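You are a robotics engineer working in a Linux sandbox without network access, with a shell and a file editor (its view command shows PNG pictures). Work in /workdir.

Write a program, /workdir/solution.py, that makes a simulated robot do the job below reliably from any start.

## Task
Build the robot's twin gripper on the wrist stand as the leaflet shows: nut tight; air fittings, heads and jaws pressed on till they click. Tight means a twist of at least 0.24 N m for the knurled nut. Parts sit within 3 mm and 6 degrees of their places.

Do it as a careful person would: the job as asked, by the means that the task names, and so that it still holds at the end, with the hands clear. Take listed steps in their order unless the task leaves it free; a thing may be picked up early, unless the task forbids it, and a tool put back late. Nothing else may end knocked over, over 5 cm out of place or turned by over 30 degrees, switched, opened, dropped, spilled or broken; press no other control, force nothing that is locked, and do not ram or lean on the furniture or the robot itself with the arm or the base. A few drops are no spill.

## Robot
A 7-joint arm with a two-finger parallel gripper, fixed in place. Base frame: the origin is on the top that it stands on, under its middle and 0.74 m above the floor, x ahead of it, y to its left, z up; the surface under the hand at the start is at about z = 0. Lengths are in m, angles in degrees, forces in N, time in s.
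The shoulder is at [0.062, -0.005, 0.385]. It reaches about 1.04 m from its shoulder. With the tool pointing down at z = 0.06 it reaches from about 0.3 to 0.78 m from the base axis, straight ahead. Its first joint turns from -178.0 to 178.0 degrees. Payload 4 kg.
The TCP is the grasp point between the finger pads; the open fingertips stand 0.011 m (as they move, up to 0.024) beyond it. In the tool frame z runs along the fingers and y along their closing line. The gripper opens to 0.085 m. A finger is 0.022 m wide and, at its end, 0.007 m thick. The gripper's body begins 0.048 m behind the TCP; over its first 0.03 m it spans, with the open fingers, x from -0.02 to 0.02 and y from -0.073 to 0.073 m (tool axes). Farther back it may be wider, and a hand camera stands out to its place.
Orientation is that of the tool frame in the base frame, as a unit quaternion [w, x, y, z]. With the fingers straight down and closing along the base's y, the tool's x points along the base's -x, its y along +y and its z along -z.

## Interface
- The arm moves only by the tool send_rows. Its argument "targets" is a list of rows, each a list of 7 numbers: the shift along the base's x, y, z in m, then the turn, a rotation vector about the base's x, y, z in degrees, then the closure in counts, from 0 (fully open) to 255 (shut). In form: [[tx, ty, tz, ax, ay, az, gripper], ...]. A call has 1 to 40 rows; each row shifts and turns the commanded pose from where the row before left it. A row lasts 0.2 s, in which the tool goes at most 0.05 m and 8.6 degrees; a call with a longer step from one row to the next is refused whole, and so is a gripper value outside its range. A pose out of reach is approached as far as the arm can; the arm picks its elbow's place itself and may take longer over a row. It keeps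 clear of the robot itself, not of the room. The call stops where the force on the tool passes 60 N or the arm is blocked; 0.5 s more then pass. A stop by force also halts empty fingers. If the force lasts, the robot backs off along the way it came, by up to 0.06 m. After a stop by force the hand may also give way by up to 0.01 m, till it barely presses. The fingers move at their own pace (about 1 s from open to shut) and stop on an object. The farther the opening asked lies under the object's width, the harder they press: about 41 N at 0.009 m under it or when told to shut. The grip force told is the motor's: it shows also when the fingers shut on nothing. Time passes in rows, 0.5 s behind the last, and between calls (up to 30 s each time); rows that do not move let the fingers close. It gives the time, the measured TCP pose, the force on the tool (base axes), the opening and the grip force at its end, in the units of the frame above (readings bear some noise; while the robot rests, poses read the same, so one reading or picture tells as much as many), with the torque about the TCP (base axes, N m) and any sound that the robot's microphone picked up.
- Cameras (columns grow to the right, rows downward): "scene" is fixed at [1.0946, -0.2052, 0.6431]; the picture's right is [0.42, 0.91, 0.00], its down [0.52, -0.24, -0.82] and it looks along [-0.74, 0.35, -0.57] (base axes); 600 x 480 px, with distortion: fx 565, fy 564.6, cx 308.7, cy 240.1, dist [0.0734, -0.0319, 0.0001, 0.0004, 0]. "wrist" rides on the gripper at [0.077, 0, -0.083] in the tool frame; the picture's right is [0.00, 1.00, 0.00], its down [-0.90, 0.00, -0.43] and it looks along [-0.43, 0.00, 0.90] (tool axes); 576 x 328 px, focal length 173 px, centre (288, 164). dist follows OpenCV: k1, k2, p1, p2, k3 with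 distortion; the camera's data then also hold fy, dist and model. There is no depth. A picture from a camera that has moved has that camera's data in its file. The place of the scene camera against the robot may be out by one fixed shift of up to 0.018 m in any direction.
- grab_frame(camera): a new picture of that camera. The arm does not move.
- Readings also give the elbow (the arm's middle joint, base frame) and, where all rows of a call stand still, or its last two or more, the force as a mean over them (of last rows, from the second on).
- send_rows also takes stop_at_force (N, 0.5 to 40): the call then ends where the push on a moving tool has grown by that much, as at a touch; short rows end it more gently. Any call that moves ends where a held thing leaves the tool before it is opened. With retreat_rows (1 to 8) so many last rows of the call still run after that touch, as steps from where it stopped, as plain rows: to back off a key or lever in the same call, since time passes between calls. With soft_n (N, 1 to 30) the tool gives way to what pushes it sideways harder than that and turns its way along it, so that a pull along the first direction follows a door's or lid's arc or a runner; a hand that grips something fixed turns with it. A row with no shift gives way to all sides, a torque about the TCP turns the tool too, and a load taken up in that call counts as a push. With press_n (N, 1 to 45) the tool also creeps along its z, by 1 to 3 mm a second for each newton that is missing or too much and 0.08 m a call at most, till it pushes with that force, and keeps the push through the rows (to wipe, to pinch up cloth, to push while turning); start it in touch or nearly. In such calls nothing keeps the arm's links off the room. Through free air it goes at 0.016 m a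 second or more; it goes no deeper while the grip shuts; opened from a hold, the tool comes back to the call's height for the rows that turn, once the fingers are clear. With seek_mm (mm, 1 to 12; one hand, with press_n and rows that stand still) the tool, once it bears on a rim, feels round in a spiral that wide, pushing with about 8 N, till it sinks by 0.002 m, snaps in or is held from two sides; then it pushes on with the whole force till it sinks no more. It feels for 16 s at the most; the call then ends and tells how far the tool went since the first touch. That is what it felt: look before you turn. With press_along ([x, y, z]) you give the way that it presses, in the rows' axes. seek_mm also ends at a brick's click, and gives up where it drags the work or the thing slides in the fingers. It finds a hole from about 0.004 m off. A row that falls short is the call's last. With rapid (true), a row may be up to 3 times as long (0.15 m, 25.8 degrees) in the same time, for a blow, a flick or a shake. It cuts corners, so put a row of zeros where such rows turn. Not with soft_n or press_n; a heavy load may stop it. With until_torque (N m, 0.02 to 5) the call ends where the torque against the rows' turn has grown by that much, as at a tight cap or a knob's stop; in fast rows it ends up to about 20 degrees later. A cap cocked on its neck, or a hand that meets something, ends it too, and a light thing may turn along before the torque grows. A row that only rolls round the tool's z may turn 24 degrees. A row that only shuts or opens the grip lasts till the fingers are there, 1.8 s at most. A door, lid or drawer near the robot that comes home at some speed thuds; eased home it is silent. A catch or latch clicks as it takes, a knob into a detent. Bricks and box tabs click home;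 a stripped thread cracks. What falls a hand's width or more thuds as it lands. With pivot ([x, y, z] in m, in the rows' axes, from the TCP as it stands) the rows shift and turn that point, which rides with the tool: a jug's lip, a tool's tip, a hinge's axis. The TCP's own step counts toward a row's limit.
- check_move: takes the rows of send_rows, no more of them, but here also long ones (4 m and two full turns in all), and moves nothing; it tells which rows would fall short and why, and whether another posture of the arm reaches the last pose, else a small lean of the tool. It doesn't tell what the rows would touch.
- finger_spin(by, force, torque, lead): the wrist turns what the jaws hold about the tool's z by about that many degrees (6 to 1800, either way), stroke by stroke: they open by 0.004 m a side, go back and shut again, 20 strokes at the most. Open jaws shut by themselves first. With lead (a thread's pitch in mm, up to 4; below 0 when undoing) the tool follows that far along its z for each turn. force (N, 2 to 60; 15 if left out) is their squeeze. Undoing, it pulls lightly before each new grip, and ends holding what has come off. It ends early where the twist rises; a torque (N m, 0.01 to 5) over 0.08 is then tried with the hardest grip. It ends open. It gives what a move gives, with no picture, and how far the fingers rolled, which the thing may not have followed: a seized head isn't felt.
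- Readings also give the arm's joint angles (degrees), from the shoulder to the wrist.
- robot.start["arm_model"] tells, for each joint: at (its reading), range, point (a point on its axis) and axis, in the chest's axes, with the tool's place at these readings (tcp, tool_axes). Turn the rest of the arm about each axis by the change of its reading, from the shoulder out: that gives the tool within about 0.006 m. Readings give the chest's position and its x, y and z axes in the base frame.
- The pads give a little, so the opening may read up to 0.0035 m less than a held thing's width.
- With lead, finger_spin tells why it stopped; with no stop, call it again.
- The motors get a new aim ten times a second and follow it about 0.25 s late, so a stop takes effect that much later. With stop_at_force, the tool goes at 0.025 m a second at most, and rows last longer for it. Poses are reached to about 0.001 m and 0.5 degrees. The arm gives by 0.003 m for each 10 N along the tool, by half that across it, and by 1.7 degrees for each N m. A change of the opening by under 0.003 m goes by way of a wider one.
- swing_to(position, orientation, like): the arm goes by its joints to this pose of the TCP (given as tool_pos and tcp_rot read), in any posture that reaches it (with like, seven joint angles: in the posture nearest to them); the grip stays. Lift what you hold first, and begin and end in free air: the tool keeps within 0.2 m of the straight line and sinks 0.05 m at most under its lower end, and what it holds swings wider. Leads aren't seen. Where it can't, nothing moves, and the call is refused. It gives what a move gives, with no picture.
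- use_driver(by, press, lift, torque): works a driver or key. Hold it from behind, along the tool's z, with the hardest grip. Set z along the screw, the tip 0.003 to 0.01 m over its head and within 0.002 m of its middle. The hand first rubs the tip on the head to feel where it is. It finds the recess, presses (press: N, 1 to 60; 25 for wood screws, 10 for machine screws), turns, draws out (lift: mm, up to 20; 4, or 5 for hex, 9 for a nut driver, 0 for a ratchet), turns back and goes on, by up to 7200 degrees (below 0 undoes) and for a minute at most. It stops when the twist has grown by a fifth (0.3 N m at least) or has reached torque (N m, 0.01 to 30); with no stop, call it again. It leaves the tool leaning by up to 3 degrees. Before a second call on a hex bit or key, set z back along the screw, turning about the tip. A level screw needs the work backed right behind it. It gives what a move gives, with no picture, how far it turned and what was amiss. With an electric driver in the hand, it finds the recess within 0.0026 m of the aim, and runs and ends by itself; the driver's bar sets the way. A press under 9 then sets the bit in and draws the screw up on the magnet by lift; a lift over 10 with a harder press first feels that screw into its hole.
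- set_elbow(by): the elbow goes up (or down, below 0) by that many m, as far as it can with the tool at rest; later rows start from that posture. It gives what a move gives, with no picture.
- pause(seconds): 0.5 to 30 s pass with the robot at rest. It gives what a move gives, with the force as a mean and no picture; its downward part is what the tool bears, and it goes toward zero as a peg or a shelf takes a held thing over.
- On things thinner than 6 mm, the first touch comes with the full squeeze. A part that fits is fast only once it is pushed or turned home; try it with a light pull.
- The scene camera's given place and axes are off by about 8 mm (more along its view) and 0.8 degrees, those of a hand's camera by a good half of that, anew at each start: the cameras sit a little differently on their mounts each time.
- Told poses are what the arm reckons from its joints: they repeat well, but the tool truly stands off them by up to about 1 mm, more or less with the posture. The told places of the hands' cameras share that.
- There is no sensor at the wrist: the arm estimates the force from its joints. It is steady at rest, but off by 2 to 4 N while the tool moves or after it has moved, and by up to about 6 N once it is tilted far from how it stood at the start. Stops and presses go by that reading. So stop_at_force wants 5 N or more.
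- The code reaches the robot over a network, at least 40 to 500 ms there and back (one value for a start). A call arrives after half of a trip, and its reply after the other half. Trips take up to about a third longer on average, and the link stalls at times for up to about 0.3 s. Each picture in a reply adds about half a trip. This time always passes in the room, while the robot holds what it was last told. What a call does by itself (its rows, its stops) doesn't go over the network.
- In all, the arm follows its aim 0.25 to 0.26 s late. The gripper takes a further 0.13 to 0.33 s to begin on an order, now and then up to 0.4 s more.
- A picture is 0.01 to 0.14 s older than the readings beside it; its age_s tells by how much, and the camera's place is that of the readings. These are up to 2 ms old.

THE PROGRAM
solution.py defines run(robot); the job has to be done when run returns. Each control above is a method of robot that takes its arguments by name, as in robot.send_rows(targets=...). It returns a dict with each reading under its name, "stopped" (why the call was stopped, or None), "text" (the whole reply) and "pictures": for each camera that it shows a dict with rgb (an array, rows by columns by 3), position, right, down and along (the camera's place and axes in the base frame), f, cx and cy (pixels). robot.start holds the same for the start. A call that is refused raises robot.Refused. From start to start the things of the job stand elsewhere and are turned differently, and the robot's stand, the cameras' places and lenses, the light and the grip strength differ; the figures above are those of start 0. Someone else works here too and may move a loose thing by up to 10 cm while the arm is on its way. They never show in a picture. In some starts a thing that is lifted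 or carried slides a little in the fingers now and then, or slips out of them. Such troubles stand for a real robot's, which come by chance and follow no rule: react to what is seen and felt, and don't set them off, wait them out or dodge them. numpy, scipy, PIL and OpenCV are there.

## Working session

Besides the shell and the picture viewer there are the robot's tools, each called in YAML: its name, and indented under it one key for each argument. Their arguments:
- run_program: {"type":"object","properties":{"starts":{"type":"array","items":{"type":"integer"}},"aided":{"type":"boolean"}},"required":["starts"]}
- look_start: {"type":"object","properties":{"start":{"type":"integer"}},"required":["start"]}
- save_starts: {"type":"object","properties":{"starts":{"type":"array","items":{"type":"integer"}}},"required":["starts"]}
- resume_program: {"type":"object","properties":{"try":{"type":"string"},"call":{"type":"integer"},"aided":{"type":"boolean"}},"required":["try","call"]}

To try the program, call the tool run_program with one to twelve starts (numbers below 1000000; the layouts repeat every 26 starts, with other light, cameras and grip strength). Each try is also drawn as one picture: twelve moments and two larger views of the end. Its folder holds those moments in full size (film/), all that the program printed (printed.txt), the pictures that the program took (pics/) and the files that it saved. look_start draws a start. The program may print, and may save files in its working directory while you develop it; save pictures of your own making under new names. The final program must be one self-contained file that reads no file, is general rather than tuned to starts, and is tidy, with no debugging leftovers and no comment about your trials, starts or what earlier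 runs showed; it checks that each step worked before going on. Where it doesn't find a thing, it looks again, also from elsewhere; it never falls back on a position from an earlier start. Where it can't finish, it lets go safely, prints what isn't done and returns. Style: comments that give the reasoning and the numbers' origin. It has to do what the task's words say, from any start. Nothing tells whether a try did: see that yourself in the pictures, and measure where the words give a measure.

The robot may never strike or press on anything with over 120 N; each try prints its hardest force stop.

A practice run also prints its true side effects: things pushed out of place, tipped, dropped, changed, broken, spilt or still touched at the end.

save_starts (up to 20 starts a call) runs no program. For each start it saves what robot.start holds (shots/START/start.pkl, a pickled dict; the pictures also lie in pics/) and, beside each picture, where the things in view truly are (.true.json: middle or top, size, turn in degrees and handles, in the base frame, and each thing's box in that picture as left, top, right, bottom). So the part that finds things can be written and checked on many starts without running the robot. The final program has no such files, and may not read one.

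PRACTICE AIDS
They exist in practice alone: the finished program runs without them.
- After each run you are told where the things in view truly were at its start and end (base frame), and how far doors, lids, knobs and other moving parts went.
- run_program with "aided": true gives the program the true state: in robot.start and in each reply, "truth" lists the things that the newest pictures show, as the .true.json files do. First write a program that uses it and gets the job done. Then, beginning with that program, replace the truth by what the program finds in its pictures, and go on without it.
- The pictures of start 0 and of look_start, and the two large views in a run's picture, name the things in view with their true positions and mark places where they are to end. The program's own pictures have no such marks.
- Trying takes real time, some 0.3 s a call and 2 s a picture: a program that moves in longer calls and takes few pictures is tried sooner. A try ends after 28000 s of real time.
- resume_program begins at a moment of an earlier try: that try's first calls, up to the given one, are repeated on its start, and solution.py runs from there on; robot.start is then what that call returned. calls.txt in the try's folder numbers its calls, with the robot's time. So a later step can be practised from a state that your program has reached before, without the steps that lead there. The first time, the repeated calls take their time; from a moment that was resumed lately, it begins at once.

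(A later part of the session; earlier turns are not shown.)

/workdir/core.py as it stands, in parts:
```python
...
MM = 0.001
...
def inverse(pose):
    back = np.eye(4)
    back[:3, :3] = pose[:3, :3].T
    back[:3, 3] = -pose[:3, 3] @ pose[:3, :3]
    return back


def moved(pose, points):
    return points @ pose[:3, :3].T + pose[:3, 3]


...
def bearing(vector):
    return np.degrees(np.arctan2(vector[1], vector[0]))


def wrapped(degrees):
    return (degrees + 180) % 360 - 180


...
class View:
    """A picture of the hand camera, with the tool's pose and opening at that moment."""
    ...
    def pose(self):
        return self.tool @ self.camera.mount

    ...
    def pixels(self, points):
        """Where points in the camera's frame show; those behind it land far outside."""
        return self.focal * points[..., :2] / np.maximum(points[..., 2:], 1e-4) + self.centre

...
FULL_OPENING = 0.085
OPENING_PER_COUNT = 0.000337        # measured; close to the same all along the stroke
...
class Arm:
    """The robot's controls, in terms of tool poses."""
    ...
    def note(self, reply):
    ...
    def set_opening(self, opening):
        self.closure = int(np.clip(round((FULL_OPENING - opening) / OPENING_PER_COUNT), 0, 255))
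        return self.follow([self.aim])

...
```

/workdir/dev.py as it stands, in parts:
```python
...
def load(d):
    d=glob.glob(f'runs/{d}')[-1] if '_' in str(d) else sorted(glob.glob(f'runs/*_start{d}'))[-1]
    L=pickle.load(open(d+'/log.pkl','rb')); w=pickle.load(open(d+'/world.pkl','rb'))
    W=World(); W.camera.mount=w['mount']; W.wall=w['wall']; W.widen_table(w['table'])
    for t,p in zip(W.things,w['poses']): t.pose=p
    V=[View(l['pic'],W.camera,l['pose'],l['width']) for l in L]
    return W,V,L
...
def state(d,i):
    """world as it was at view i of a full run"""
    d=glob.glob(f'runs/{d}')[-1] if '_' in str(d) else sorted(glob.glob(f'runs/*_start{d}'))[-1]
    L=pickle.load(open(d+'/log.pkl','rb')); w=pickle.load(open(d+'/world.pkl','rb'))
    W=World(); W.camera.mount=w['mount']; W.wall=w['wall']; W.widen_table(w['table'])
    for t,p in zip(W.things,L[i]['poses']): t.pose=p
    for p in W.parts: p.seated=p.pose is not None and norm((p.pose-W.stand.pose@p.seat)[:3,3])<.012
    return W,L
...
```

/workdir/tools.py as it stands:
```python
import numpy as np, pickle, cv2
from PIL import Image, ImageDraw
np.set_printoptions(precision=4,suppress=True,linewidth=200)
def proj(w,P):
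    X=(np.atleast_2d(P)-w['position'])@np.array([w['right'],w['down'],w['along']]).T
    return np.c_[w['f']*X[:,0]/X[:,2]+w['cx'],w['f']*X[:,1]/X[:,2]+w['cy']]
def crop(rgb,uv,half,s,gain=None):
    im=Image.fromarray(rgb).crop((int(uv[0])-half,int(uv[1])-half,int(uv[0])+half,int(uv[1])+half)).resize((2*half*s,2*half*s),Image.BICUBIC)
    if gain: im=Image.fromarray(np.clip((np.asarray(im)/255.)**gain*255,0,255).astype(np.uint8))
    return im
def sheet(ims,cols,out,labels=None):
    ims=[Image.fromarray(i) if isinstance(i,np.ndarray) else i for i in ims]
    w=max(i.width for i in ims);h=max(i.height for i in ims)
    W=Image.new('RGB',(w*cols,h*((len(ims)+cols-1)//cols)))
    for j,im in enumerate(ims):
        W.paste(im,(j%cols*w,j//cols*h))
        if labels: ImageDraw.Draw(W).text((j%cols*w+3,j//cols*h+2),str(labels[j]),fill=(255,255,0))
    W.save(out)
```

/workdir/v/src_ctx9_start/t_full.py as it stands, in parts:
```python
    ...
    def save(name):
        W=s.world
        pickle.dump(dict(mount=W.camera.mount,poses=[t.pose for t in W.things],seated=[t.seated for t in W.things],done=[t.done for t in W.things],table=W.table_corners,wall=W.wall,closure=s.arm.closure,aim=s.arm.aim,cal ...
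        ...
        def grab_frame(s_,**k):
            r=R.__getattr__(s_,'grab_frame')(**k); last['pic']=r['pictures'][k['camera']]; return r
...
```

```bash
cd /workdir; cat src/65_holds.py src/67_slides.py
```

```text
# ------------------------------------------------------------------ grasps

RELEASE = 0.006         # how much wider than a part the fingers open to let it go
STEEPEST = 62           # lean of the tool; beyond it the palm or the camera meets the table


@dataclass
class Hold:
    """A way to have a part in the hand."""
    grip: Grip
    frame: np.ndarray       # the grip's frame in the part's: it closes along y
    tool: np.ndarray        # the tool's pose in the grip's frame
    cost: float

    def body(self, kind, opening=None):
        return Body(opening or self.grip.width * MM, kind.shape, inverse(self.frame @ self.tool))


def lean_of(pose):
    return angle_of(-pose[2, 2])


def direction_of(way):
    step = (way[1] - way[0])[:3, 3] if len(way) > 1 else UP
    return step / norm(step)


@lru_cache(maxsize=None)
def place_pads(grip, tilt, floors):
    """The best few poses of the tool in the grip's frame, each with how poorly it holds.

    The tool leans by `tilt` about the closing line. Each floor (a, b, c) keeps the
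    fingertips to a x + b z > c, in mm.
    """
    axes = turn("y", tilt) @ POINTING_DOWN
    across, along = axes[::2, 0], axes[::2, 2]
    tips = np.stack(np.meshgrid(np.arange(-30.0, 31), np.arange(-30.0, 60, 0.5)), -1)
    tips = tips.reshape(-1, 2)
    spare = np.min([tips @ floor[:2] - 11 * abs(across @ floor[:2]) - floor[2]
                    for floor in floors], axis=0)
    tips, spare = tips[spare >= 0], spare[spare >= 0]
    heights = np.arange(grip.low + 0.5, grip.high)
    sideways, depth = ((tips @ axis)[:, None] - heights * axis[1] for axis in (across, along))
    # A pad is 22 mm wide. Its rim counts less, as the aim may be 2 mm out, and so does its
    # root, where a load makes the fingers curl. This gives how many mm of the axis it covers.
    cover = (np.clip((11 - np.abs(sideways)) / 4, 0, 1) * np.clip(depth / 3, 0, 1)
             * np.clip((28 - depth) / 8, 0, 1)).sum(1)
    merit = (cover - np.abs(sideways.mean(1)) / 20 + np.minimum(spare, 4) / 3) * (cover > 3)
    result = []
    while len(result) < 5 and merit.max(initial=0) > 0:
        best = merit.argmax()
        result.append((shift(tips[best, 0] * MM, 0, tips[best, 1] * MM) @ axes
                       @ shift(z=-fingertip(grip.width * MM)), 8 / cover[best] + len(result)))
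        merit[norm(tips - tips[best], axis=1) < 6] = 0
    return result


def resting(kind, frame, pitch):
    """The pose of a grip's frame, pitched about its y, when the part rests on the table."""
    pose = turn("y", pitch)
    return shift(z=-moved(pose @ inverse(frame), kind.shape.corners)[:, 2].min()) @ pose


def holds_for(part, grip, pitch, seat):
    """The holds by which a part can be taken where it is and set down, the easiest first.

    It is to be set down with the grip's frame pitched by `pitch`, on its seat or the table.
    """
    kind, result = part.kind, []
    ground = max(moved(part.pose, kind.shape.corners)[:, 2].min(), 0)
    tilts = np.arange(-180, 180, 5)
    pointing = np.array([(turn("y", tilt) @ POINTING_DOWN)[:3, 2] for tilt in tilts])
    for twin in kind.twins(reversed_too=True):
        frame = twin @ grip.frame
        here, there = shift(z=-ground) @ part.pose @ frame, resting(kind, frame, pitch)
        # On a closing line steeper than 35 degrees, one finger would have to go under it.
        if abs(here[2, 1]) > 0.57 or (grip.frame[2, 2] < 0.5 and here[2, 2] < 0.8):
            continue
        floors = [(0, 1, max(kind.sunk + 2, grip.free_below) if seat else grip.free_below)]
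        for pose in (here, there):
            low = 1.5 - pose[2, 3] / MM + abs(pose[2, 1]) * (grip.width / 2 + 15)
            floors.append((round(pose[2, 0], 2), round(pose[2, 2], 2), round(low, 1)))
        leans = angle_of(-pointing @ np.transpose([here[2, :3], there[2, :3]]))
        for tilt, lean in zip(tilts, leans):
            if lean.max() <= STEEPEST and not (seat and lean[1] > 40):
                # The push on the seat asks more of a grip, and of a leaning tool, than the table.
                cost = grip.cost * (1 + seat) + ((lean / (40, 20 if seat else 40)) ** 2).sum()
                result += [Hold(grip, frame, tool, cost + poor)
                           for tool, poor in place_pads(grip, int(tilt), tuple(floors))]
    return sorted(result, key=lambda hold: hold.cost)


def pose_cost(room, pose, body, wanted_gap, directions=None):
    """How awkward a tool pose is, and the way out of it; infinite where it can't be had."""
    spin = abs(stance_of(pose)[5])
    if spin > SPIN_LIMIT or pose[2, 2] > 0 or moved(pose, hand(body.opening).corners)[:, 2].min() < MM:
        return np.inf, None
    way, gap = room.way_out(pose, body, wanted_gap / 3, directions)
    if way is None:
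        return np.inf, None
    span = norm(elbow_and_wrist(pose)[1] - SHOULDER)
    strain = max(span - 0.70, 0.29 - span, 0) / 0.02
    return 4 * max(1 - gap / wanted_gap, 0) + (spin / SPIN_LIMIT) ** 4 + strain, way


def best_release(room, kind, hold, goals, spin):
    """The cost and the pose of the best of these poses for a held part, coming from a spin."""
    body = hold.body(kind, hold.grip.width * MM + RELEASE)
    tools = [goal @ hold.frame @ hold.tool for goal, _ in goals]
    costs = [extra + abs(stance_of(tool)[5] - spin) / 200 for tool, (_, extra) in zip(tools, goals)]
    best = np.inf, None
    for index in np.argsort(costs):
        if costs[index] >= best[0]:
            break
        cost = costs[index] + pose_cost(room, tools[index], body, 0.003, [UP])[0]
        if cost < best[0]:
            best = cost, goals[index][0]
    return best


def table_goals(room, world, kind, frame, pitch):
    """Poses, each with a cost, for a part put down on a free spot with its grip so pitched."""
    rest = resting(kind, frame, pitch) @ inverse(frame)
    rest[:2, 3] -= moved(rest, kind.shape.middle)[:2]
    goals = [(shift(*spot) @ turn("z", yaw) @ rest, rank / 2)
             for rank, spot in enumerate(room.free_spots(world.stand.pose))
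             for yaw in range(0, 360, 20)]
    return [goal for goal in goals if room.gap(goal[0], kind.shape) > 0.012]


def seat_goals(world, part):
    return [(world.seat_of(part) @ twin, 0) for twin in part.kind.twins(reversed_too=True)]


@dataclass
class Plan:
    cost: float
    hold: Hold = None               # None if there is no way
    opening: float = None           # on the way in
    way_in: np.ndarray = None       # from the part back to where the hand comes from
    pitch: float = None             # how the grip's frame is to be pitched at the end
    to_seat: bool = None


def ends_for(part, aside, onward):
    """What may be done with a part in one go, the best first: (detour, grip, pitch).

    A detour by the table costs 6, and as much again for each that must follow it. One that
    leaves the part no more upright costs more with each attempt, and with `onward` is left out.
    """
    kind, ends = part.kind, []
    now = 1 if kind.is_upright(part.pose) else round(part.pose[2, 2])
    for grip, pitch in itertools.product(kind.grips, (0, 90, -90, 180)):
        upright = round((turn("y", pitch) @ inverse(grip.frame))[2, 2])
        if upright == 1 and not aside:
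            ends.append((0, grip, pitch))
        if ((pitch == 0 or (grip.frame[2, 2] > 0.5 and SIDE in kind.falls))
                and (upright > now or not onward)):
            idling = 2 * max(part.attempts - 1, 0) * (upright <= now)
            ends.append((12 - 6 * upright + idling, grip, pitch))
    return sorted(ends, key=lambda end: end[0] + end[1].cost)


def plan_grasp(world, part, spin, aside=False, limit=np.inf, onward=False):
    """The best way to take a part: straight to its seat, or else first to a better place.

    With `aside` it is only to be put on a free spot. Ways that cost over `limit` aren't sought.
    """
    kind, best = part.kind, Plan(limit)
    with_it, without = Room(world), Room(world, part)
    for detour, grip, pitch in ends_for(part, aside, onward):
        releases = {}
        for hold in holds_for(part, grip, pitch, not detour) if detour < best.cost else ():
            pose = part.pose @ hold.frame @ hold.tool
            cost = detour + hold.cost + abs(stance_of(pose)[5] - spin) / 400 + sum(
                4 for tried in part.tries if norm(step_between(tried, pose)[1]) < 20)
            # All twins of a hold end alike, so the release is worked out once for them.
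            key = hold.tool.round(4).tobytes()
            if cost + releases.get(key, 0) >= best.cost:
                continue
            # The fingers come in 8 mm from the part on either side, or 4 mm in a tight spot.
            options = []
            for spare, wanted_gap, extra in ((0.016, 0.006, 0), (0.008, 0.005, 1)):
                opening = min(grip.width * MM + spare, FULL_OPENING)
                awkward, way = pose_cost(with_it, pose, Body(opening), wanted_gap)
                options.append((cost + awkward + extra, opening, way))
                if awkward < 2:
                    break
            cost, opening, way = min(options, key=lambda option: option[0])
            if cost >= best.cost:
                continue
            if key not in releases:
                goals = (table_goals(without, world, kind, hold.frame, pitch) if detour
                         else seat_goals(world, part))
                releases[key] = best_release(without, kind, hold, goals, 0)[0]
            if cost + releases[key] < best.cost and without.way_out(pose, hold.body(kind))[0]:
                back = direction_of(way)
                eye = (nudged(pose, back * LOOK_OFF) @ CAMERA_MOUNT)[:3, 3]
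                cost += releases[key] + 2 * world.hides(part, eye)
                if cost < best.cost:
                    best = Plan(cost, hold, opening, back, pitch, not detour)
    return best


def plan_press(world, part, spin):
    """The tool pose in which the fingertips bear on a seated part's top; None if there is none."""
    kind, room, stand = part.kind, Room(world), world.stand.pose
    body, best = Body(kind.straddle * MM), (np.inf, None)
    # Over the bar's middle line, nothing is tipped.
    spot = nudged(part.pose, UP * kind.top * MM - stand[:3, 1] * part.seat[1, 3])[:3, 3]
    # Close to the robot the tool has to lean; then it is the fingertips' lower corners that bear.
    for lean, side in itertools.product((0, 8, -8, 16, -16, 24, -24),
                                        range(0, 360, min(kind.period, 180))):
        tool = (shift(*spot) @ turn("z", bearing(stand[:, 0]) + kind.askew + side)
                @ turn("y", lean) @ shift(-0.011 * np.sign(lean), 0, fingertip(body.opening))
                @ POINTING_DOWN)
        cost = abs(lean) / 4 + abs(stance_of(tool)[5] - spin) / 400
        if cost < best[0]:
            cost += pose_cost(room, nudged(tool, UP * 0.003), body, 0.002, [UP])[0]
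            best = min(best, (cost, tool), key=lambda option: option[0])
    return best[1]


def hemmed_in(world, spin):
    """The loose parts near the stand that would be awkward to take once the assembly grows."""
    future, result = world.imagined(), []
    for part, double in zip(world.parts, future.parts):
        if (part.pose is not None and not part.seated and part.base is not STAND
                and norm(part.middle - world.stand.middle) < 0.32
                and plan_grasp(future, double, spin, limit=8).hold is None):
            result.append(part)
        double.pose = world.seat_of(part)
    return result


def place_for(world, part, hold, pitch, spin):
    """Where to put a held part down, such that it can be taken further from there."""
    room, future = Room(world, part), world.imagined()
    double = future.parts[world.parts.index(part)]
    goals, options = table_goals(room, world, part.kind, hold.frame, pitch), []
    while len(options) < 6:
        cost, double.pose = best_release(room, part.kind, hold, goals, spin)
        if double.pose is None:
            break
        # A free spot leaves room for any upright part, but a lying one needs a leaning hand.
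        upright = part.kind.is_upright(double.pose)
        further = 0 if upright else plan_grasp(future, double, 0, limit=25, onward=True).cost
        options.append((cost + further, double.pose))
        if further < 12:
            break
        goals = [goal for goal in goals if goal[0][:3, 2] @ double.pose[:3, 2] < 0.8]
    return min(options, key=lambda option: option[0], default=(0, None))[1]


# ------------------------------------------- parts that no proper grasp fits

def slide_lines(room, part):
    """For each way a part can slide, the best first: the direction, lengths, and their gains."""
    # It rides over small things, such as the screw heads on the stand's foot.
    shape, pose = part.kind.shape, nudged(part.pose, UP * 0.004)
    leeway, lines = min(room.gap(pose, shape), 0.003) - MM, []
    for heading in range(0, 360, 20):
        way = turn("z", heading)[:3, 0]
        lengths = np.array(list(itertools.takewhile(
            lambda length: room.gap(nudged(pose, way * length), shape) > leeway,
            np.arange(0, 0.095, 0.01))))
        ends = part.middle + lengths[:, None] * way
        # Only in the middle of its reach can the hand lean every way that it may have to.
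        reach = norm((ends - SHOULDER)[:, :2], axis=1)
        merits = np.minimum(room.openness(ends), 0.06) - np.abs(reach - np.clip(reach, 0.36, 0.6))
        # Even where it is no more in the open, it may come to lie better.
        lines.append((way, lengths, merits - merits[0] + lengths / 5))
    return sorted(lines, key=lambda line: -line[2].max())


def pinch_round(points, attitude, floor):
    """An opening and a tool pose, turned so, in which the pads get some hold on these points."""
    opening = np.ptp(points @ attitude[:3, 1]) + 0.007
    tips = shift(*(points.min(0) + points.max(0)) / 2) @ attitude @ shift(z=0.004)
    tips[2, 3] = max(tips[2, 3], floor + np.abs(attitude[2, :2]) @ (0.011, opening / 2 + 0.007))
    x, y, z = moved(inverse(tips), points).T
    # Unless they cover its widest stretch, they would squeeze it out.
    covered = y[(np.abs(x) < 0.011) & (z < 0) & (z > -0.028)]
    if opening > FULL_OPENING or not len(covered) or np.ptp(covered) < 0.8 * np.ptp(y):
        return None
    return opening, tips @ shift(0, (y.min() + y.max()) / 2, -fingertip(opening))


def push_behind(points, attitude, floor, way):
    """An opening of 0 and a tool pose, turned so, with the fingertips 5 mm behind these points."""
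    # Fingers that lean far over a part would only press it down.
    if way @ attitude[:3, 2] < -0.55 or floor > points[:, 2].max() - 0.005:
        return None
    tips = moved(attitude, hand(0).corners[hand(0).corners[:, 2] > 0.02])
    middle = np.append((points.min(0) + points.max(0))[:2] / 2, floor - tips[:, 2].min())
    behind = (points @ way).min() - (tips @ way).max() - 0.005
    return 0, shift(*middle + way * (behind - middle @ way)) @ attitude


def roomiest(room, part, place, way):
    """The few openings and poses from `place` that leave the hand the most room.

    They are tried at random, and then ever closer around the best. With a `way`, the
    hand also needs room 25 mm further along it.
    """
    points, without = moved(part.pose, part.kind.shape.skin), room[1]
    low, span = np.array([0, 0, 0, points[:, 2].min() + 0.003]), np.array([75, 360, 360, 0.015])
    random = np.random.default_rng(len(part.tries))

    def rated(choice):
        lean, side, spin, floor = np.maximum(choice, low)
        found = place(points, turn("z", side) @ turn("y", lean) @ turn("z", spin) @ POINTING_DOWN,
                      floor)
        if (found is None or not without.reaches(found[1])
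                or abs(stance_of(found[1])[5]) > SPIN_LIMIT
                or any(alike(tried, found[1], 0.01, 15) for tried in part.tries)):
            return -1, choice, None
        pose, solid = found[1], hand(found[0])
        gaps = [room[0].gap(pose, solid), moved(pose, solid.corners)[:, 2].min()]
        if way is not None:
            gaps.append(without.gap(nudged(pose, way * 0.025), solid))
        return min(gaps), choice, found

    trials = map(rated, low + random.random((3000 if way is None else 600, 4)) * span)
    for best in sorted(trials, key=first)[-6 if way is None else -2:]:
        for scale in np.linspace(1, 0.2, 150):
            best = max(best, rated(best[1] + random.normal(0, scale, 4) * (5, 8, 8, 0.003)), key=first)
        if best[0] > 0.5 * MM:
            yield best[2]


def plan_slide(world, part):
    """How to drag or push a part into the open; None if there is no way.

    Returns the opening, the way in, and the tool's first and last pose.
    """
    with_it, without = Room(world), Room(world, part)
    lines, options = slide_lines(without, part), []
    # Dragging comes first, as it takes the part toward where the hand has room.
    means = [(pinch_round, None, lines)] + [(partial(push_behind, way=line[0]), line[0], [line])
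                                            for line in lines if line[2].max() > 0.01]
    for place, direction, its_lines in means:
        for opening, start in roomiest((with_it, without), part, place, direction):
            way_in = pose_cost(with_it, start, Body(opening), 0.3 * MM)[1]
            for way, lengths, gains in its_lines if way_in else ():
                for length, gain in zip(lengths, gains):
                    end = nudged(start, way * (length + 0.005))
                    if not without.reaches(end) or without.gap(end, hand(opening)) < 0:
                        break
                    if gain > 0.005:
                        options.append((gain, (opening, direction_of(way_in), start, end)))
        if options:
            return max(options, key=first)[1]
    return None
```

```bash
cd /workdir; grep -n finger_spin -A2 runs/027_start181/calls.txt runs/027_start183/calls.txt | head -30; grep -A12 "STEP knurled" runs/027_start183/log.txt | cut -c1-200; cat build.sh; cat src/t_pull.py
```

```text
runs/027_start181/calls.txt:190:190 519.2 s finger_spin
runs/027_start181/calls.txt:191:191 580.8 s finger_spin
runs/027_start181/calls.txt:192:192 637.0 s finger_spin
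runs/027_start181/calls.txt-193-193 639.0 s send_rows
runs/027_start181/calls.txt-194-194 640.4 s send_rows
--
runs/027_start183/calls.txt:142:142 370.4 s finger_spin
runs/027_start183/calls.txt:143:143 432.1 s finger_spin
runs/027_start183/calls.txt:144:144 488.5 s finger_spin
runs/027_start183/calls.txt-145-145 490.0 s send_rows
runs/027_start183/calls.txt-146-146 491.3 s send_rows
[122 274s] STEP knurled nut cpu 86
[126 279s] confirm v28 knurled nut [448.5 132.4   0.1] moved [ 0.4 -0.2  0. ] err (array([-0.2,  0.2,  0.1]), 0) cost 0.7 lean 0 spin -30 seat True w35.5 off0 pitch 0
[129 286s] closed 35.8 None F [ 0.3 -1.5  2.6]
[130 286s] grasped v29 [-0.1 -0.2 -0.4] 0.89 err (array([0.1, 0.7, 0.2]), 0)
[133 290s] held v30 [-0.  0. -0.] 0.83  [ 0.3  0.2 -0.5] 0.88 err (array([0.2, 0.3, 0.3]), 0)
[133 290s] seat v30 [-0.  -0.4 -0.6 -0.1] 0.87 held err (array([0.2, 0.3, 0.3]), 0)
[134 293s] push [0.5 0.2 9.1] aim [0. 0. 9.] F [0.4 0.  0.9]  35.8
[135 295s]   * send_rows {'stop_at_force': 10} stopped in row 9: the force on the tool changed by as much as was asked; the commanded pose now lies on the row's line, as far along as the tool got None
[135 295s] push [0.2 0.6 1. ] aim [0. 0. 1.] F [ 0.7 -0.2  4. ]  35.8
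[140 301s] seat v31 [ 0.4 -0.5 -0.5 -0.2] 0.82 held err (array([-0.1,  0.2,  0. ]), 0)
[142 370s] push [ 0.3  0.7 -3.5] aim [ 0.3  0.7 -3.5] F [1.  0.3 1.1]  54.1
[143 432s] push [-0.8  0.7 -7.1] aim [-0.8  0.7 -7.1] F [ 0.7 -1.8  0.4]  54.1
[144 488s]   * finger_spin {'by': 1800, 'force': 15, 'torque': 0.3, 'lead': 1.5} the twist at the wrist rose to the torque asked for None
#!/bin/bash
# usage: build.sh [test-run-file]  -> solution.py ; always refreshes core.py
cd /workdir
cat src/[0-9]*.py > core.py
if [ -n "$1" ]; then cat core.py "$1" > solution.py; else cp core.py solution.py; fi
python -c "import ast;ast.parse(open('solution.py').read())"
import pickle, glob
def run(robot):
    s=Fitter(robot); W=s.world; arm=s.arm
    np.set_printoptions(precision=1,suppress=True,linewidth=200)
    c=min((pickle.load(open(f,'rb')) for f in glob.glob('/workdir/runs/021_*/world.pkl')),key=lambda c:norm((c['aim']-arm.pose)[:3,3]))
    W.camera.mount=c['mount']; W.wall=c['wall']; W.widen_table(c['table']); arm.closure=c['closure']; arm.aim=c['aim']
    for t,p,q in zip(W.things,c['poses'],c['seated']): t.pose=p; t.seated=t.done=q
    def tr(name):
        r=robot.grab_frame(camera='wrist'); return [(t['name'][:3],[round(z*1000) for z in t['foot_top_z']],t['tilt']) for t in r['truth'] if t['name'] in name]
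    for head,jaw in ((W.parts[7],BLACK_JAW),(W.parts[8],WHITE_JAW)):
        names=(head.kind.name,jaw.name)
        arm.set_opening(.085); room=s.room()
        tools=[shift(*head.pose[:2,3],.145+fingertip(.074))@POINTING_DOWN@turn('z',side-bearing(W.stand.pose[:,0])) for side in (0,180)]
        tool=min(tools,key=lambda t:abs(stance_of(t)[5]))
        s.travel(nudged(tool,UP*.05),UP); arm.move([tool],.004); arm.sounds=''
        arm.set_opening(0.071); print(head.kind.name,'closed',round(arm.opening*1000,1),arm.sounds,arm.force,tr(names))
        for k in range(1,7):
            arm.sounds=''; arm.follow([nudged(tool,UP*k*.001)]*2); print('  up',k,round((arm.pose-tool)[2,3]*1000,1),'F',arm.force,arm.sounds,tr(names) if k%2==0 else '')
        for k in (3,1,0,-1,-2,-4):
            arm.sounds=''; arm.follow([nudged(tool,UP*k*.001)]*2); print('  dn',k,round((arm.pose-tool)[2,3]*1000,1),'F',arm.force,arm.sounds)
        arm.sounds=''; arm.set_opening(.085); s.back_off(); print('  open',arm.sounds,tr(names))
```

```bash
cd /workdir; cat > src/t_nut.py <<'E'


def run(robot):
    arm=Arm(robot); np.set_printoptions(precision=3,suppress=True,linewidth=200)
    print(robot.start['text'][:900])
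    def tr():
        r=robot.grab_frame(camera='wrist'); return [(t['centre'],t['yaw']) for t in r['truth'] if 'nut' in t['name']]
    arm.closure=int((FULL_OPENING-arm.opening)/OPENING_PER_COUNT)
    print('nut',tr(),arm.joints[6])
    arm.set_opening(0); print('closed',arm.opening,tr())
    def step(d,n):
        for k in range(n):
            r=robot.send_rows(targets=[[0,0,0,0,0,d,255],[0,0,0,0,0,0,255],[0,0,0,0,0,0,255]]); arm.note(r)
            print(d,k,'yaw',round(bearing(arm.pose[:,0]),1),'T',np.array(r['wrist_torque']),r.get('heard'),r['stopped'],tr())
    step(-2,16)
    arm.set_opening(0.05); print(tr())
E
./build.sh src/t_nut.py
```

```text
(no output)
```

resume_program:
  try: "027_start183"
  call: 144
  aided: true

```text
start 183: the program ran to its end; ended at 520 s after 37 calls; force stops 0; side effects: none; picture: runs/028_start183/film.png
truly, at the start (base frame, m): thick dowel middle [0.617, 0.356, 0.016], turned -133.0 degrees; thin dowel middle [0.891, 0.239, 0.016], turned 101.0 degrees; carrier bar middle [0.273, 0.363, 0.011], turned -10.0 degrees; thick washer middle [0.673, 0.072, 0.005], turned -19.0 degrees; knurled nut middle [0.449, 0.132, 0.011], turned 137.0 degrees; air fitting middle [0.889, 0.428, 0.019], turned 38.0 degrees; air fitting middle [0.601, 0.253, 0.019], turned -167.0 degrees; blue gripper head middle [0.162, 0.219, 0.028], turned -4.0 degrees; black vee jaw middle [0.263, 0.213, 0.022], turned -88.0 degrees; black vee jaw middle [0.345, 0.211, 0.022], turned 62.0 degrees; orange gripper head middle [0.594, 0.164, 0.028], turned -5.0 degrees; white vee jaw middle [0.557, 0.327, 0.022], turned -168.0 degrees; white vee jaw middle [0.684, 0.26, 0.022], turned 93.0 degrees
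truly, at the end (base frame, m): thick dowel middle [0.469, 0.245, 0.063], turned -125.0 degrees; thin dowel middle [0.531, 0.245, 0.063], turned 71.0 degrees; carrier bar middle [0.501, 0.245, 0.071], turned 0.0 degrees; thick washer middle [0.5, 0.245, 0.077], turned 1.0 degrees; knurled nut middle [0.5, 0.245, 0.093], turned 133.0 degrees; air fitting middle [0.889, 0.428, 0.019], turned 38.0 degrees; air fitting middle [0.501, 0.04, 0.008], turned -138.0 degrees; blue gripper head middle [0.162, 0.219, 0.028], turned -4.0 degrees; black vee jaw middle [0.263, 0.213, 0.022], turned -88.0 degrees; black vee jaw middle [0.345, 0.211, 0.022], turned 62.0 degrees; orange gripper head middle [0.594, 0.164, 0.028], turned -5.0 degrees; white vee jaw middle [0.557, 0.327, 0.022], turned -168.0 degrees; white vee jaw middle [0.684, 0.26, 0.022], turned 93.0 degrees; leaflet middle [0.542, 0.539, 0.133], turned 4.0 degrees; dowel holder middle [0.77, 0.35, 0.008], turned 0.0 degrees
t: 488.5
tool_pos: [0.5, 0.2457, 0.1126]
tcp_rot: [-0.002, -0.593, 0.805, -0.002]
wrist_force: [-0.3, 0.1, 0.7]
mean force: [-0.28, -0.12, 0.78]
wrist_torque: [0.01, 0.11, -0.12]
width: 0.0538
finger_force: 0.1
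joint angles: [47.7, 50.4, 30.4, 95.1, -33.6, 44.1, -108.8]
elbow: [0.2841, 0.2369, 0.6511]
chest position: [-0.0, 0.0, 0.3846]
chest axes: [[1.0, 0.0, 0.0], [0.0, 1.0, 0.0], [0.0, 0.0, 1.0]]
fingers rolled: 502.0
strokes: 5
stopped: the twist at the wrist rose to the torque asked for
nut [([0.5, 0.245, 0.093], 136.0)] -108.8
closed 0.0355 [([0.5, 0.245, 0.093], 136.0)]
-2 0 yaw -108.4 T [0.25 0.26 0.35] None None [([0.5, 0.245, 0.093], 135.0)]
-2 1 yaw -110.4 T [0.18 0.3  0.12] None None [([0.5, 0.245, 0.093], 135.0)]
-2 2 yaw -112.6 T [0.13 0.   0.18] None None [([0.5, 0.245, 0.093], 135.0)]
-2 3 yaw -114.7 T [-0.06  0.18  0.27] None None [([0.5, 0.245, 0.093], 135.0)]
-2 4 yaw -116.5 T [0.04 0.13 0.22] None None [([0.5, 0.245, 0.093], 135.0)]
-2 5 yaw -118.6 T [-0.03  0.23  0.18] None None [([0.5, 0.245, 0.093], 135.0)]
-2 6 yaw -120.8 T [-0.03  0.05  0.12] None None [([0.5, 0.245, 0.093], 135.0)]
-2 7 yaw -122.8 T [0.35 0.33 0.13] None None [([0.5, 0.245, 0.093], 134.0)]
-2 8 yaw -124.5 T [ 0.07 -0.05  0.18] None None [([0.5, 0.245, 0.093], 134.0)]
-2 9 yaw -126.3 T [0.03 0.24 0.33] None None [([0.5, 0.245, 0.093], 134.0)]
-2 10 yaw -128.0 T [0.23 0.07 0.53] None None [([0.5, 0.245, 0.093], 134.0)]
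-2 11 yaw -130.5 T [ 0.11 -0.12  0.43] None None [([0.5, 0.245, 0.093], 133.0)]
-2 12 yaw -132.4 T [0.21 0.23 0.24] None None [([0.5, 0.245, 0.093], 133.0)]
-2 13 yaw -134.4 T [0.22 0.22 0.35] None None [([0.5, 0.245, 0.093], 133.0)]
-2 14 yaw -136.6 T [0.26 0.3  0.09] None None [([0.5, 0.245, 0.093], 133.0)]
-2 15 yaw -138.5 T [0.06 0.16 0.16] None None [([0.5, 0.245, 0.093], 133.0)]
[([0.5, 0.245, 0.093], 133.0)]
```

```bash
cd /workdir; cat > src/t_nut.py <<'E'


def run(robot):
    arm=Arm(robot); np.set_printoptions(precision=3,suppress=True,linewidth=200)
    def tr():
        r=robot.grab_frame(camera='wrist'); return [t['yaw'] for t in r['truth'] if 'nut' in t['name']]
    arm.closure=int((FULL_OPENING-arm.opening)/OPENING_PER_COUNT)
    def T(n=12):
        a=np.array([robot.pause(seconds=.5)['wrist_torque'][2] for _ in range(n)]); return a.mean().round(3),a.std().round(3)
    print('nut',tr(),arm.joints[6],T())
    def step(d,n):
        for k in range(n):
            r=robot.send_rows(targets=[[0,0,0,0,0,d,255]]); arm.note(r)
            print(d,k,'yaw',round(bearing(arm.pose[:,0]),1),'T',T(6),r['finger_force'],r.get('heard'),r['stopped'],tr())
    arm.set_opening(0); print('closed',arm.opening,tr(),T())
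    step(1,5)
    arm.set_opening(0.054); print(tr(),T())
    for tq in (0.3,0.3,0.4,0.5,0.8):
        r=robot.finger_spin(by=180,force=15,torque=tq,lead=1.5); arm.note(r)
        print(tq,r['t'],r['text'][r['text'].index('fingers rolled'):].replace('\n',' | '),r.get('heard'),tr())
E
./build.sh src/t_nut.py
```

```text
(no output)
```

resume_program:
  try: "027_start183"
  call: 144
  aided: true

```text
start 183: the program ran to its end; ended at 664 s after 91 calls; force stops 0; side effects: none; picture: runs/029_start183/film.png
truly, at the start (base frame, m): thick dowel middle [0.617, 0.356, 0.016], turned -133.0 degrees; thin dowel middle [0.891, 0.239, 0.016], turned 101.0 degrees; carrier bar middle [0.273, 0.363, 0.011], turned -10.0 degrees; thick washer middle [0.673, 0.072, 0.005], turned -19.0 degrees; knurled nut middle [0.449, 0.132, 0.011], turned 137.0 degrees; air fitting middle [0.889, 0.428, 0.019], turned 38.0 degrees; air fitting middle [0.601, 0.253, 0.019], turned -167.0 degrees; blue gripper head middle [0.162, 0.219, 0.028], turned -4.0 degrees; black vee jaw middle [0.263, 0.213, 0.022], turned -88.0 degrees; black vee jaw middle [0.345, 0.211, 0.022], turned 62.0 degrees; orange gripper head middle [0.594, 0.164, 0.028], turned -5.0 degrees; white vee jaw middle [0.557, 0.327, 0.022], turned -168.0 degrees; white vee jaw middle [0.684, 0.26, 0.022], turned 93.0 degrees
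truly, at the end (base frame, m): thick dowel middle [0.469, 0.245, 0.063], turned -125.0 degrees; thin dowel middle [0.531, 0.245, 0.063], turned 71.0 degrees; carrier bar middle [0.501, 0.245, 0.071], turned 0.0 degrees; thick washer middle [0.5, 0.245, 0.077], turned 1.0 degrees; knurled nut middle [0.5, 0.245, 0.093], turned 133.0 degrees; air fitting middle [0.889, 0.428, 0.019], turned 38.0 degrees; air fitting middle [0.501, 0.04, 0.008], turned -138.0 degrees; blue gripper head middle [0.162, 0.219, 0.028], turned -4.0 degrees; black vee jaw middle [0.263, 0.213, 0.022], turned -88.0 degrees; black vee jaw middle [0.345, 0.211, 0.022], turned 62.0 degrees; orange gripper head middle [0.594, 0.164, 0.028], turned -5.0 degrees; white vee jaw middle [0.557, 0.327, 0.022], turned -168.0 degrees; white vee jaw middle [0.684, 0.26, 0.022], turned 93.0 degrees; leaflet middle [0.542, 0.539, 0.133], turned 4.0 degrees; dowel holder middle [0.77, 0.35, 0.008], turned 0.0 degrees
nut [136.0] -108.8 (np.float64(-0.112), np.float64(0.021))
closed 0.0355 [136.0] (np.float64(-0.028), np.float64(0.134))
1 0 yaw -106.6 T (np.float64(0.035), np.float64(0.162)) 31.1 None None [136.0]
1 1 yaw -105.3 T (np.float64(-0.098), np.float64(0.09)) 30.7 None None [136.0]
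1 2 yaw -104.5 T (np.float64(-0.118), np.float64(0.126)) 30.4 None None [137.0]
1 3 yaw -103.5 T (np.float64(-0.135), np.float64(0.119)) 31.2 None None [137.0]
1 4 yaw -102.6 T (np.float64(-0.18), np.float64(0.078)) 30.6 None None [137.0]
[137.0] (np.float64(-0.023), np.float64(0.015))
0.3 591.7 fingers rolled: 1.0 | strokes: 2 | stopped: the twist at the wrist rose to the torque asked for None [136.0]
0.3 604.8 fingers rolled: 1.0 | strokes: 2 | stopped: the twist at the wrist rose to the torque asked for None [136.0]
0.4 619.2 fingers rolled: 17.0 | strokes: 2 | stopped: the twist at the wrist rose to the torque asked for None [135.0]
0.5 633.8 fingers rolled: 17.0 | strokes: 2 | stopped: the twist at the wrist rose to the torque asked for None [134.0]
0.8 663.3 fingers rolled: 180.0 | strokes: 3 None [133.0]
```

```bash
cd /workdir; python - <<'E'
import pickle,glob,numpy as np,itertools
for d in sorted(glob.glob('runs/02[147]_start*')):
    try: L=pickle.load(open(d+'/log.pkl','rb'))
    except Exception as e: continue
    ys=[t['yaw'] for l in L for t in l['truth'] or [] if 'nut' in t['name'] and abs(t['centre'][2]-.093)<.0015]
    by=[t['yaw'] for l in L for t in l['truth'] or [] if 'bar' in t['name'] and abs(t['centre'][2]-.071)<.0015]
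    print(d[5:],[(k,len(list(g))) for k,g in itertools.groupby(ys)],'bar',sorted(set(by)))
E
```

```text
021_start156 [(-91.0, 32)] bar [0.0]
021_start157 [(126.0, 36)] bar [0.0]
021_start158 [(-75.0, 31)] bar [0.0]
021_start159 [(-106.0, 33)] bar [0.0]
021_start160 [(-164.0, 41)] bar [-46.0]
021_start161 [(-80.0, 51)] bar [0.0]
021_start162 [(14.0, 31)] bar [-45.0]
021_start163 [(-153.0, 33)] bar [1.0]
021_start164 [(0.0, 47)] bar [0.0]
021_start165 [(-120.0, 32)] bar [-135.0]
021_start166 [(-176.0, 31)] bar [180.0]
021_start167 [(64.0, 31)] bar [0.0]
024_start168 [(75.0, 48)] bar [0.0]
024_start169 [(129.0, 33)] bar [0.0]
024_start170 [(-71.0, 33)] bar [-135.0]
024_start171 [(139.0, 47)] bar [0.0]
024_start172 [(-120.0, 33)] bar [-135.0]
024_start173 [(29.0, 51)] bar [-91.0, -90.0]
024_start174 [(-75.0, 48)] bar [-90.0]
024_start175 [(117.0, 38)] bar [0.0]
024_start176 [(114.0, 48)] bar [-135.0]
024_start177 [(125.0, 33)] bar [-45.0]
024_start178 [(-38.0, 36)] bar [-90.0]
024_start179 [(7.0, 37)] bar [45.0]
027_start180 [(160.0, 100)] bar [0.0]
027_start181 [(146.0, 37)] bar [180.0]
027_start182 [] bar []
027_start183 [(136.0, 62)] bar [0.0]
027_start184 [(-86.0, 80)] bar [0.0]
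027_start185 [(-103.0, 34)] bar [0.0]
027_start186 [(-165.0, 45)] bar [-45.0]
027_start200 [(-76.0, 112)] bar [-91.0]
```

```bash
cd /workdir; export OMP_NUM_THREADS=1; python - <<'E'
from dev import *
tiles=[]
us,vs=np.meshgrid(np.linspace(-210,210,420),np.linspace(1,0,300))
P=np.stack([us,-96+146*vs,2+263*vs],-1)*MM
for d in sorted(glob.glob('runs/02[147]_start*')):
    name=d.split('/')[1]
    try: W,L=state(name,9)
    except Exception: continue
    acc=np.zeros((300,420,3),np.float32); bw=np.zeros((300,420))
    n=W.leaflet.pose[:3,:3]@np.array([0,-263,146])/301
    for l in L[:45]:
        v=View.__new__(View); v.camera=W.camera; v.tool=l['pose']; v.focal=l['pic']['f']; v.centre=np.array([l['pic']['cx'],l['pic']['cy']])-.5
        Q=moved(W.leaflet.pose,P); r=v.pose[:3,3]-Q; c=moved(inverse(v.pose),Q); u=v.pixels(c)
        w=(r@n)/np.maximum(c[...,2],.02)**3*((u[...,0]>0)&(u[...,0]<575)&(u[...,1]>0)&(u[...,1]<185))
        im=cv2.remap(l['pic']['rgb'].astype('f4'),np.float32(u),None,cv2.INTER_CUBIC)
        k=w>bw; acc[k]=im[k]; bw[k]=w[k]
    tiles.append((np.percentile(bw,30),name,acc))
tiles.sort(key=lambda t:-t[0])
im=Image.new('RGB',(1680,1200)); D=ImageDraw.Draw(im)
for k,(s,name,a) in enumerate(tiles[:16]):
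    a=(a/np.percentile(a,95)*235).clip(0,255); im.paste(Image.fromarray(a.astype('u1')),(k%4*420,k//4*300)); D.text((k%4*420+3,k//4*300+3),name,fill=(255,0,0))
im.save('v/a.png')
E
```

```text
(no output)
```

View /workdir/v/a.png

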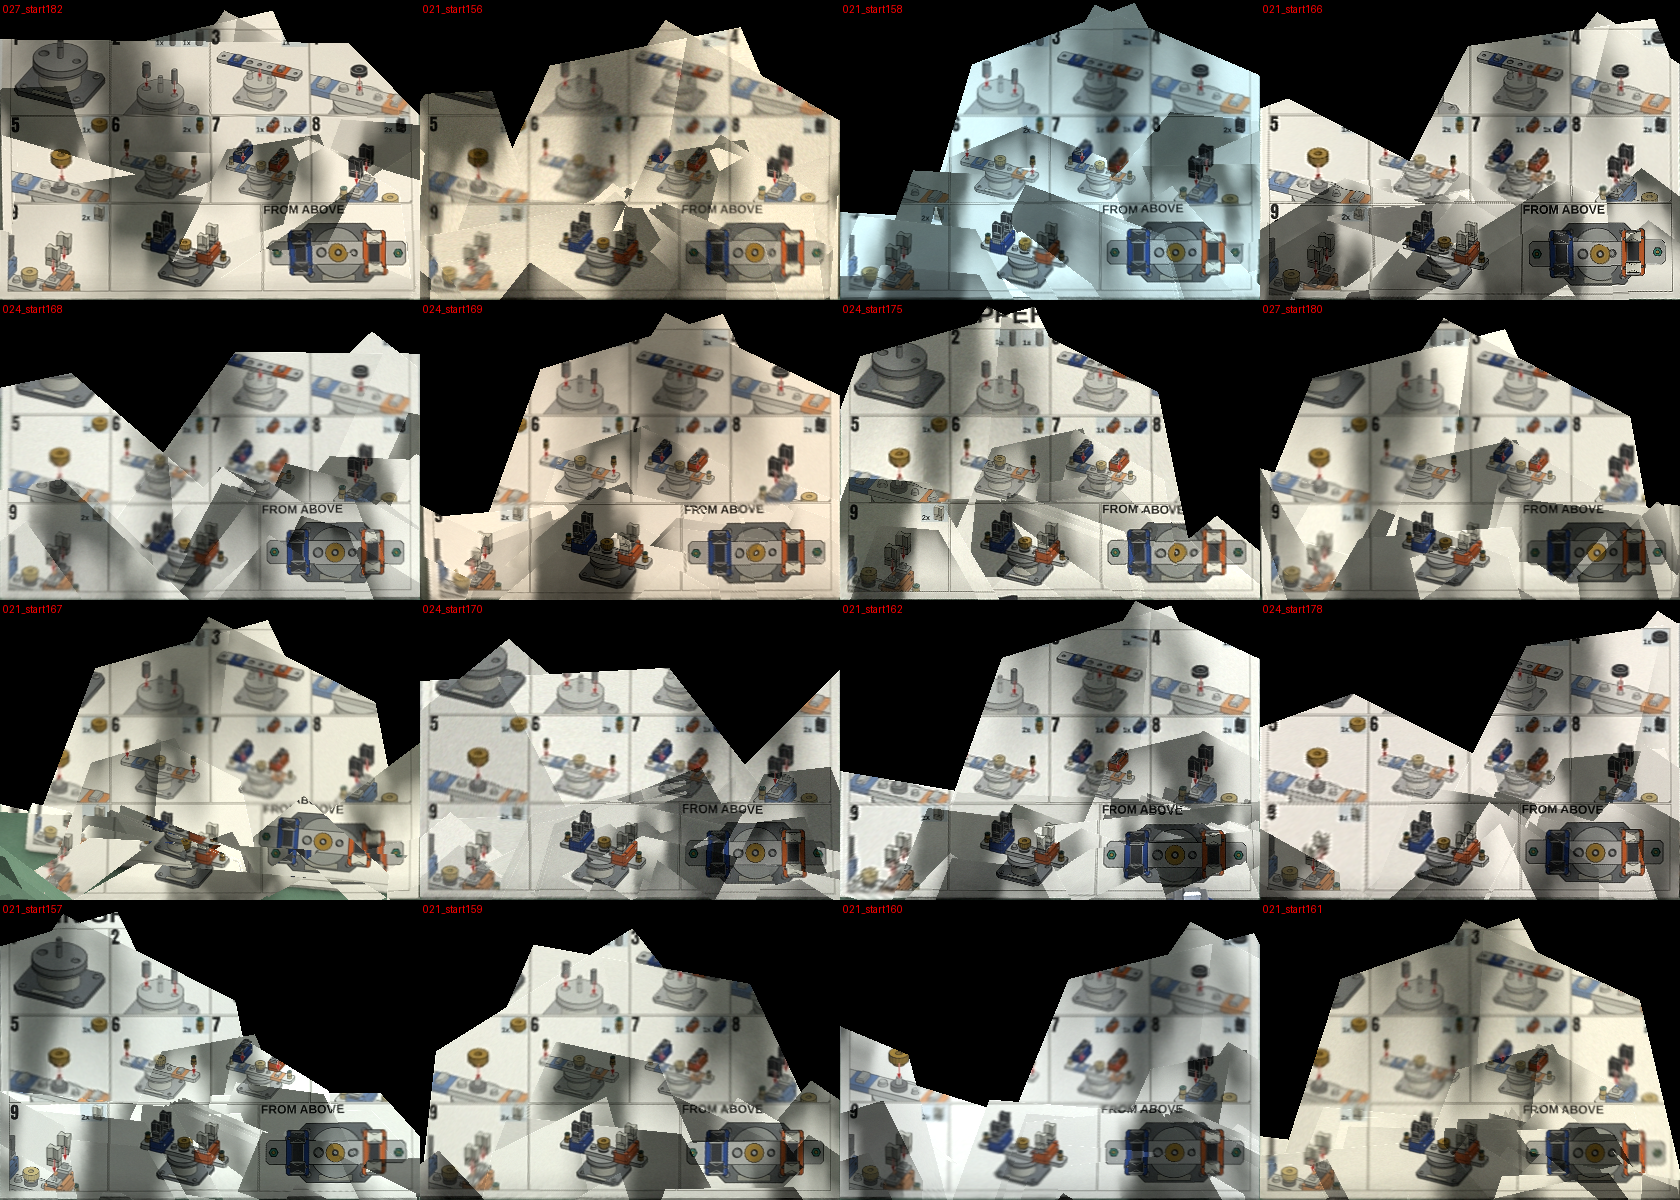

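```bash
cd /workdir; export OMP_NUM_THREADS=1; python - <<'E'
from dev import *
np.set_printoptions(precision=0,suppress=True,linewidth=200)
for d in sorted(glob.glob('runs/02[0147]_start*')):
    name=d.split('/')[1]
    try: W,L=state(name,9)
    except Exception: continue
    t=[t for l in L for t in l['truth'] or [] if t['name']=='leaflet']
    if not t or W.leaflet.pose is None: print(name,'none'); continue
    e=W.leaflet.pose[:3,:3].T@(W.leaflet.middle-t[0]['centre'])*1000
    print(name,e[:2],round(wrapped(bearing(W.leaflet.pose[:,0])-t[0]['yaw']),1),t[0]['centre'],t[0]['yaw'],'| last',t[-1]['centre'][:2] if t[-1]['centre']!=t[0]['centre'] else '')
E
```

```text
020_start148 [-0.  0.] -0.4 [0.559, -0.192, 0.133] -92.0 | last 
020_start149 [-1.  1.] -0.2 [0.515, 0.482, 0.133] -2.0 | last 
020_start150 [-0.  1.] 0.0 [0.742, 0.055, 0.133] -130.0 | last 
020_start151 [-1.  2.] 0.0 [0.612, 0.169, 0.133] -45.0 | last 
020_start152 [-0.  0.] 0.5 [0.438, -0.326, 0.133] -96.0 | last 
020_start153 [-0.  1.] 0.5 [0.253, 0.473, 0.133] 45.0 | last 
020_start154 [-1.  1.] -0.0 [0.507, 0.498, 0.133] -2.0 | last 
020_start155 [1. 1.] -0.1 [0.493, -0.089, 0.133] -179.0 | last 
021_start156 [1. 0.] -0.2 [0.44, 0.485, 0.133] 2.0 | last 
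021_start157 [1. 2.] -0.5 [0.542, 0.539, 0.133] 4.0 | last 
021_start158 [-0.  0.] 0.2 [0.32, 0.53, 0.133] -1.0 | last 
021_start159 [-0.  0.] 0.5 [0.35, 0.153, 0.133] 3.0 | last 
021_start160 [-0.  0.] -0.2 [0.59, 0.176, 0.133] -43.0 | last 
021_start161 [-1.  1.] 0.0 [0.374, 0.557, 0.133] 2.0 | last 
021_start162 [-0.  0.] 0.5 [0.613, 0.154, 0.133] -47.0 | last 
021_start163 [-1.  1.] 0.2 [0.354, 0.552, 0.133] 1.0 | last 
021_start164 [0. 1.] 0.4 [0.427, 0.561, 0.133] -2.0 | last 
021_start165 [1. 1.] -0.1 [0.479, 0.189, 0.133] -134.0 | last 
021_start166 [0. 0.] 0.2 [0.482, -0.082, 0.133] -179.0 | last 
021_start167 [-1.  1.] -0.6 [0.448, 0.486, 0.133] -1.0 | last [0.452, 0.519]
024_start168 [0. 1.] 0.1 [0.484, 0.329, 0.133] 0.0 | last 
024_start169 [-1.  1.] -0.4 [0.359, 0.542, 0.133] 2.0 | last 
024_start170 [0. 0.] 0.5 [0.645, 0.157, 0.133] -134.0 | last 
024_start171 [-0.  1.] -0.5 [0.382, 0.547, 0.133] 3.0 | last 
024_start172 [0. 1.] -0.4 [0.789, 0.091, 0.133] -132.0 | last 
024_start173 [2. 1.] -0.2 [0.453, -0.383, 0.133] -93.0 | last 
024_start174 [0. 1.] -0.4 [0.559, -0.192, 0.133] -92.0 | last [0.571, -0.193]
024_start175 [-0.  2.] -0.2 [0.515, 0.482, 0.133] -2.0 | last 
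024_start176 [-0.  1.] -0.2 [0.742, 0.055, 0.133] -130.0 | last 
024_start177 [0. 1.] -0.2 [0.612, 0.169, 0.133] -45.0 | last 
024_start178 [0. 1.] 0.6 [0.438, -0.326, 0.133] -96.0 | last 
024_start179 [-1.  2.] 0.5 [0.253, 0.473, 0.133] 45.0 | last 
027_start180 [-1.  1.] -0.0 [0.507, 0.498, 0.133] -2.0 | last 
027_start181 [-0.  1.] -0.0 [0.493, -0.089, 0.133] -179.0 | last 
027_start182 [-0.  1.] -0.4 [0.44, 0.485, 0.133] 2.0 | last 
027_start183 [1. 1.] -0.4 [0.542, 0.539, 0.133] 4.0 | last 
027_start184 [0. 0.] 0.3 [0.32, 0.53, 0.133] -1.0 | last 
027_start185 [1. 1.] 0.4 [0.35, 0.152, 0.133] 3.0 | last 
027_start186 [0. 1.] -0.6 [0.59, 0.176, 0.133] -43.0 | last [0.61, 0.197]
027_start200 [ 0. -0.] -0.5 [0.559, -0.192, 0.133] -92.0 | last [0.58, -0.2]
```

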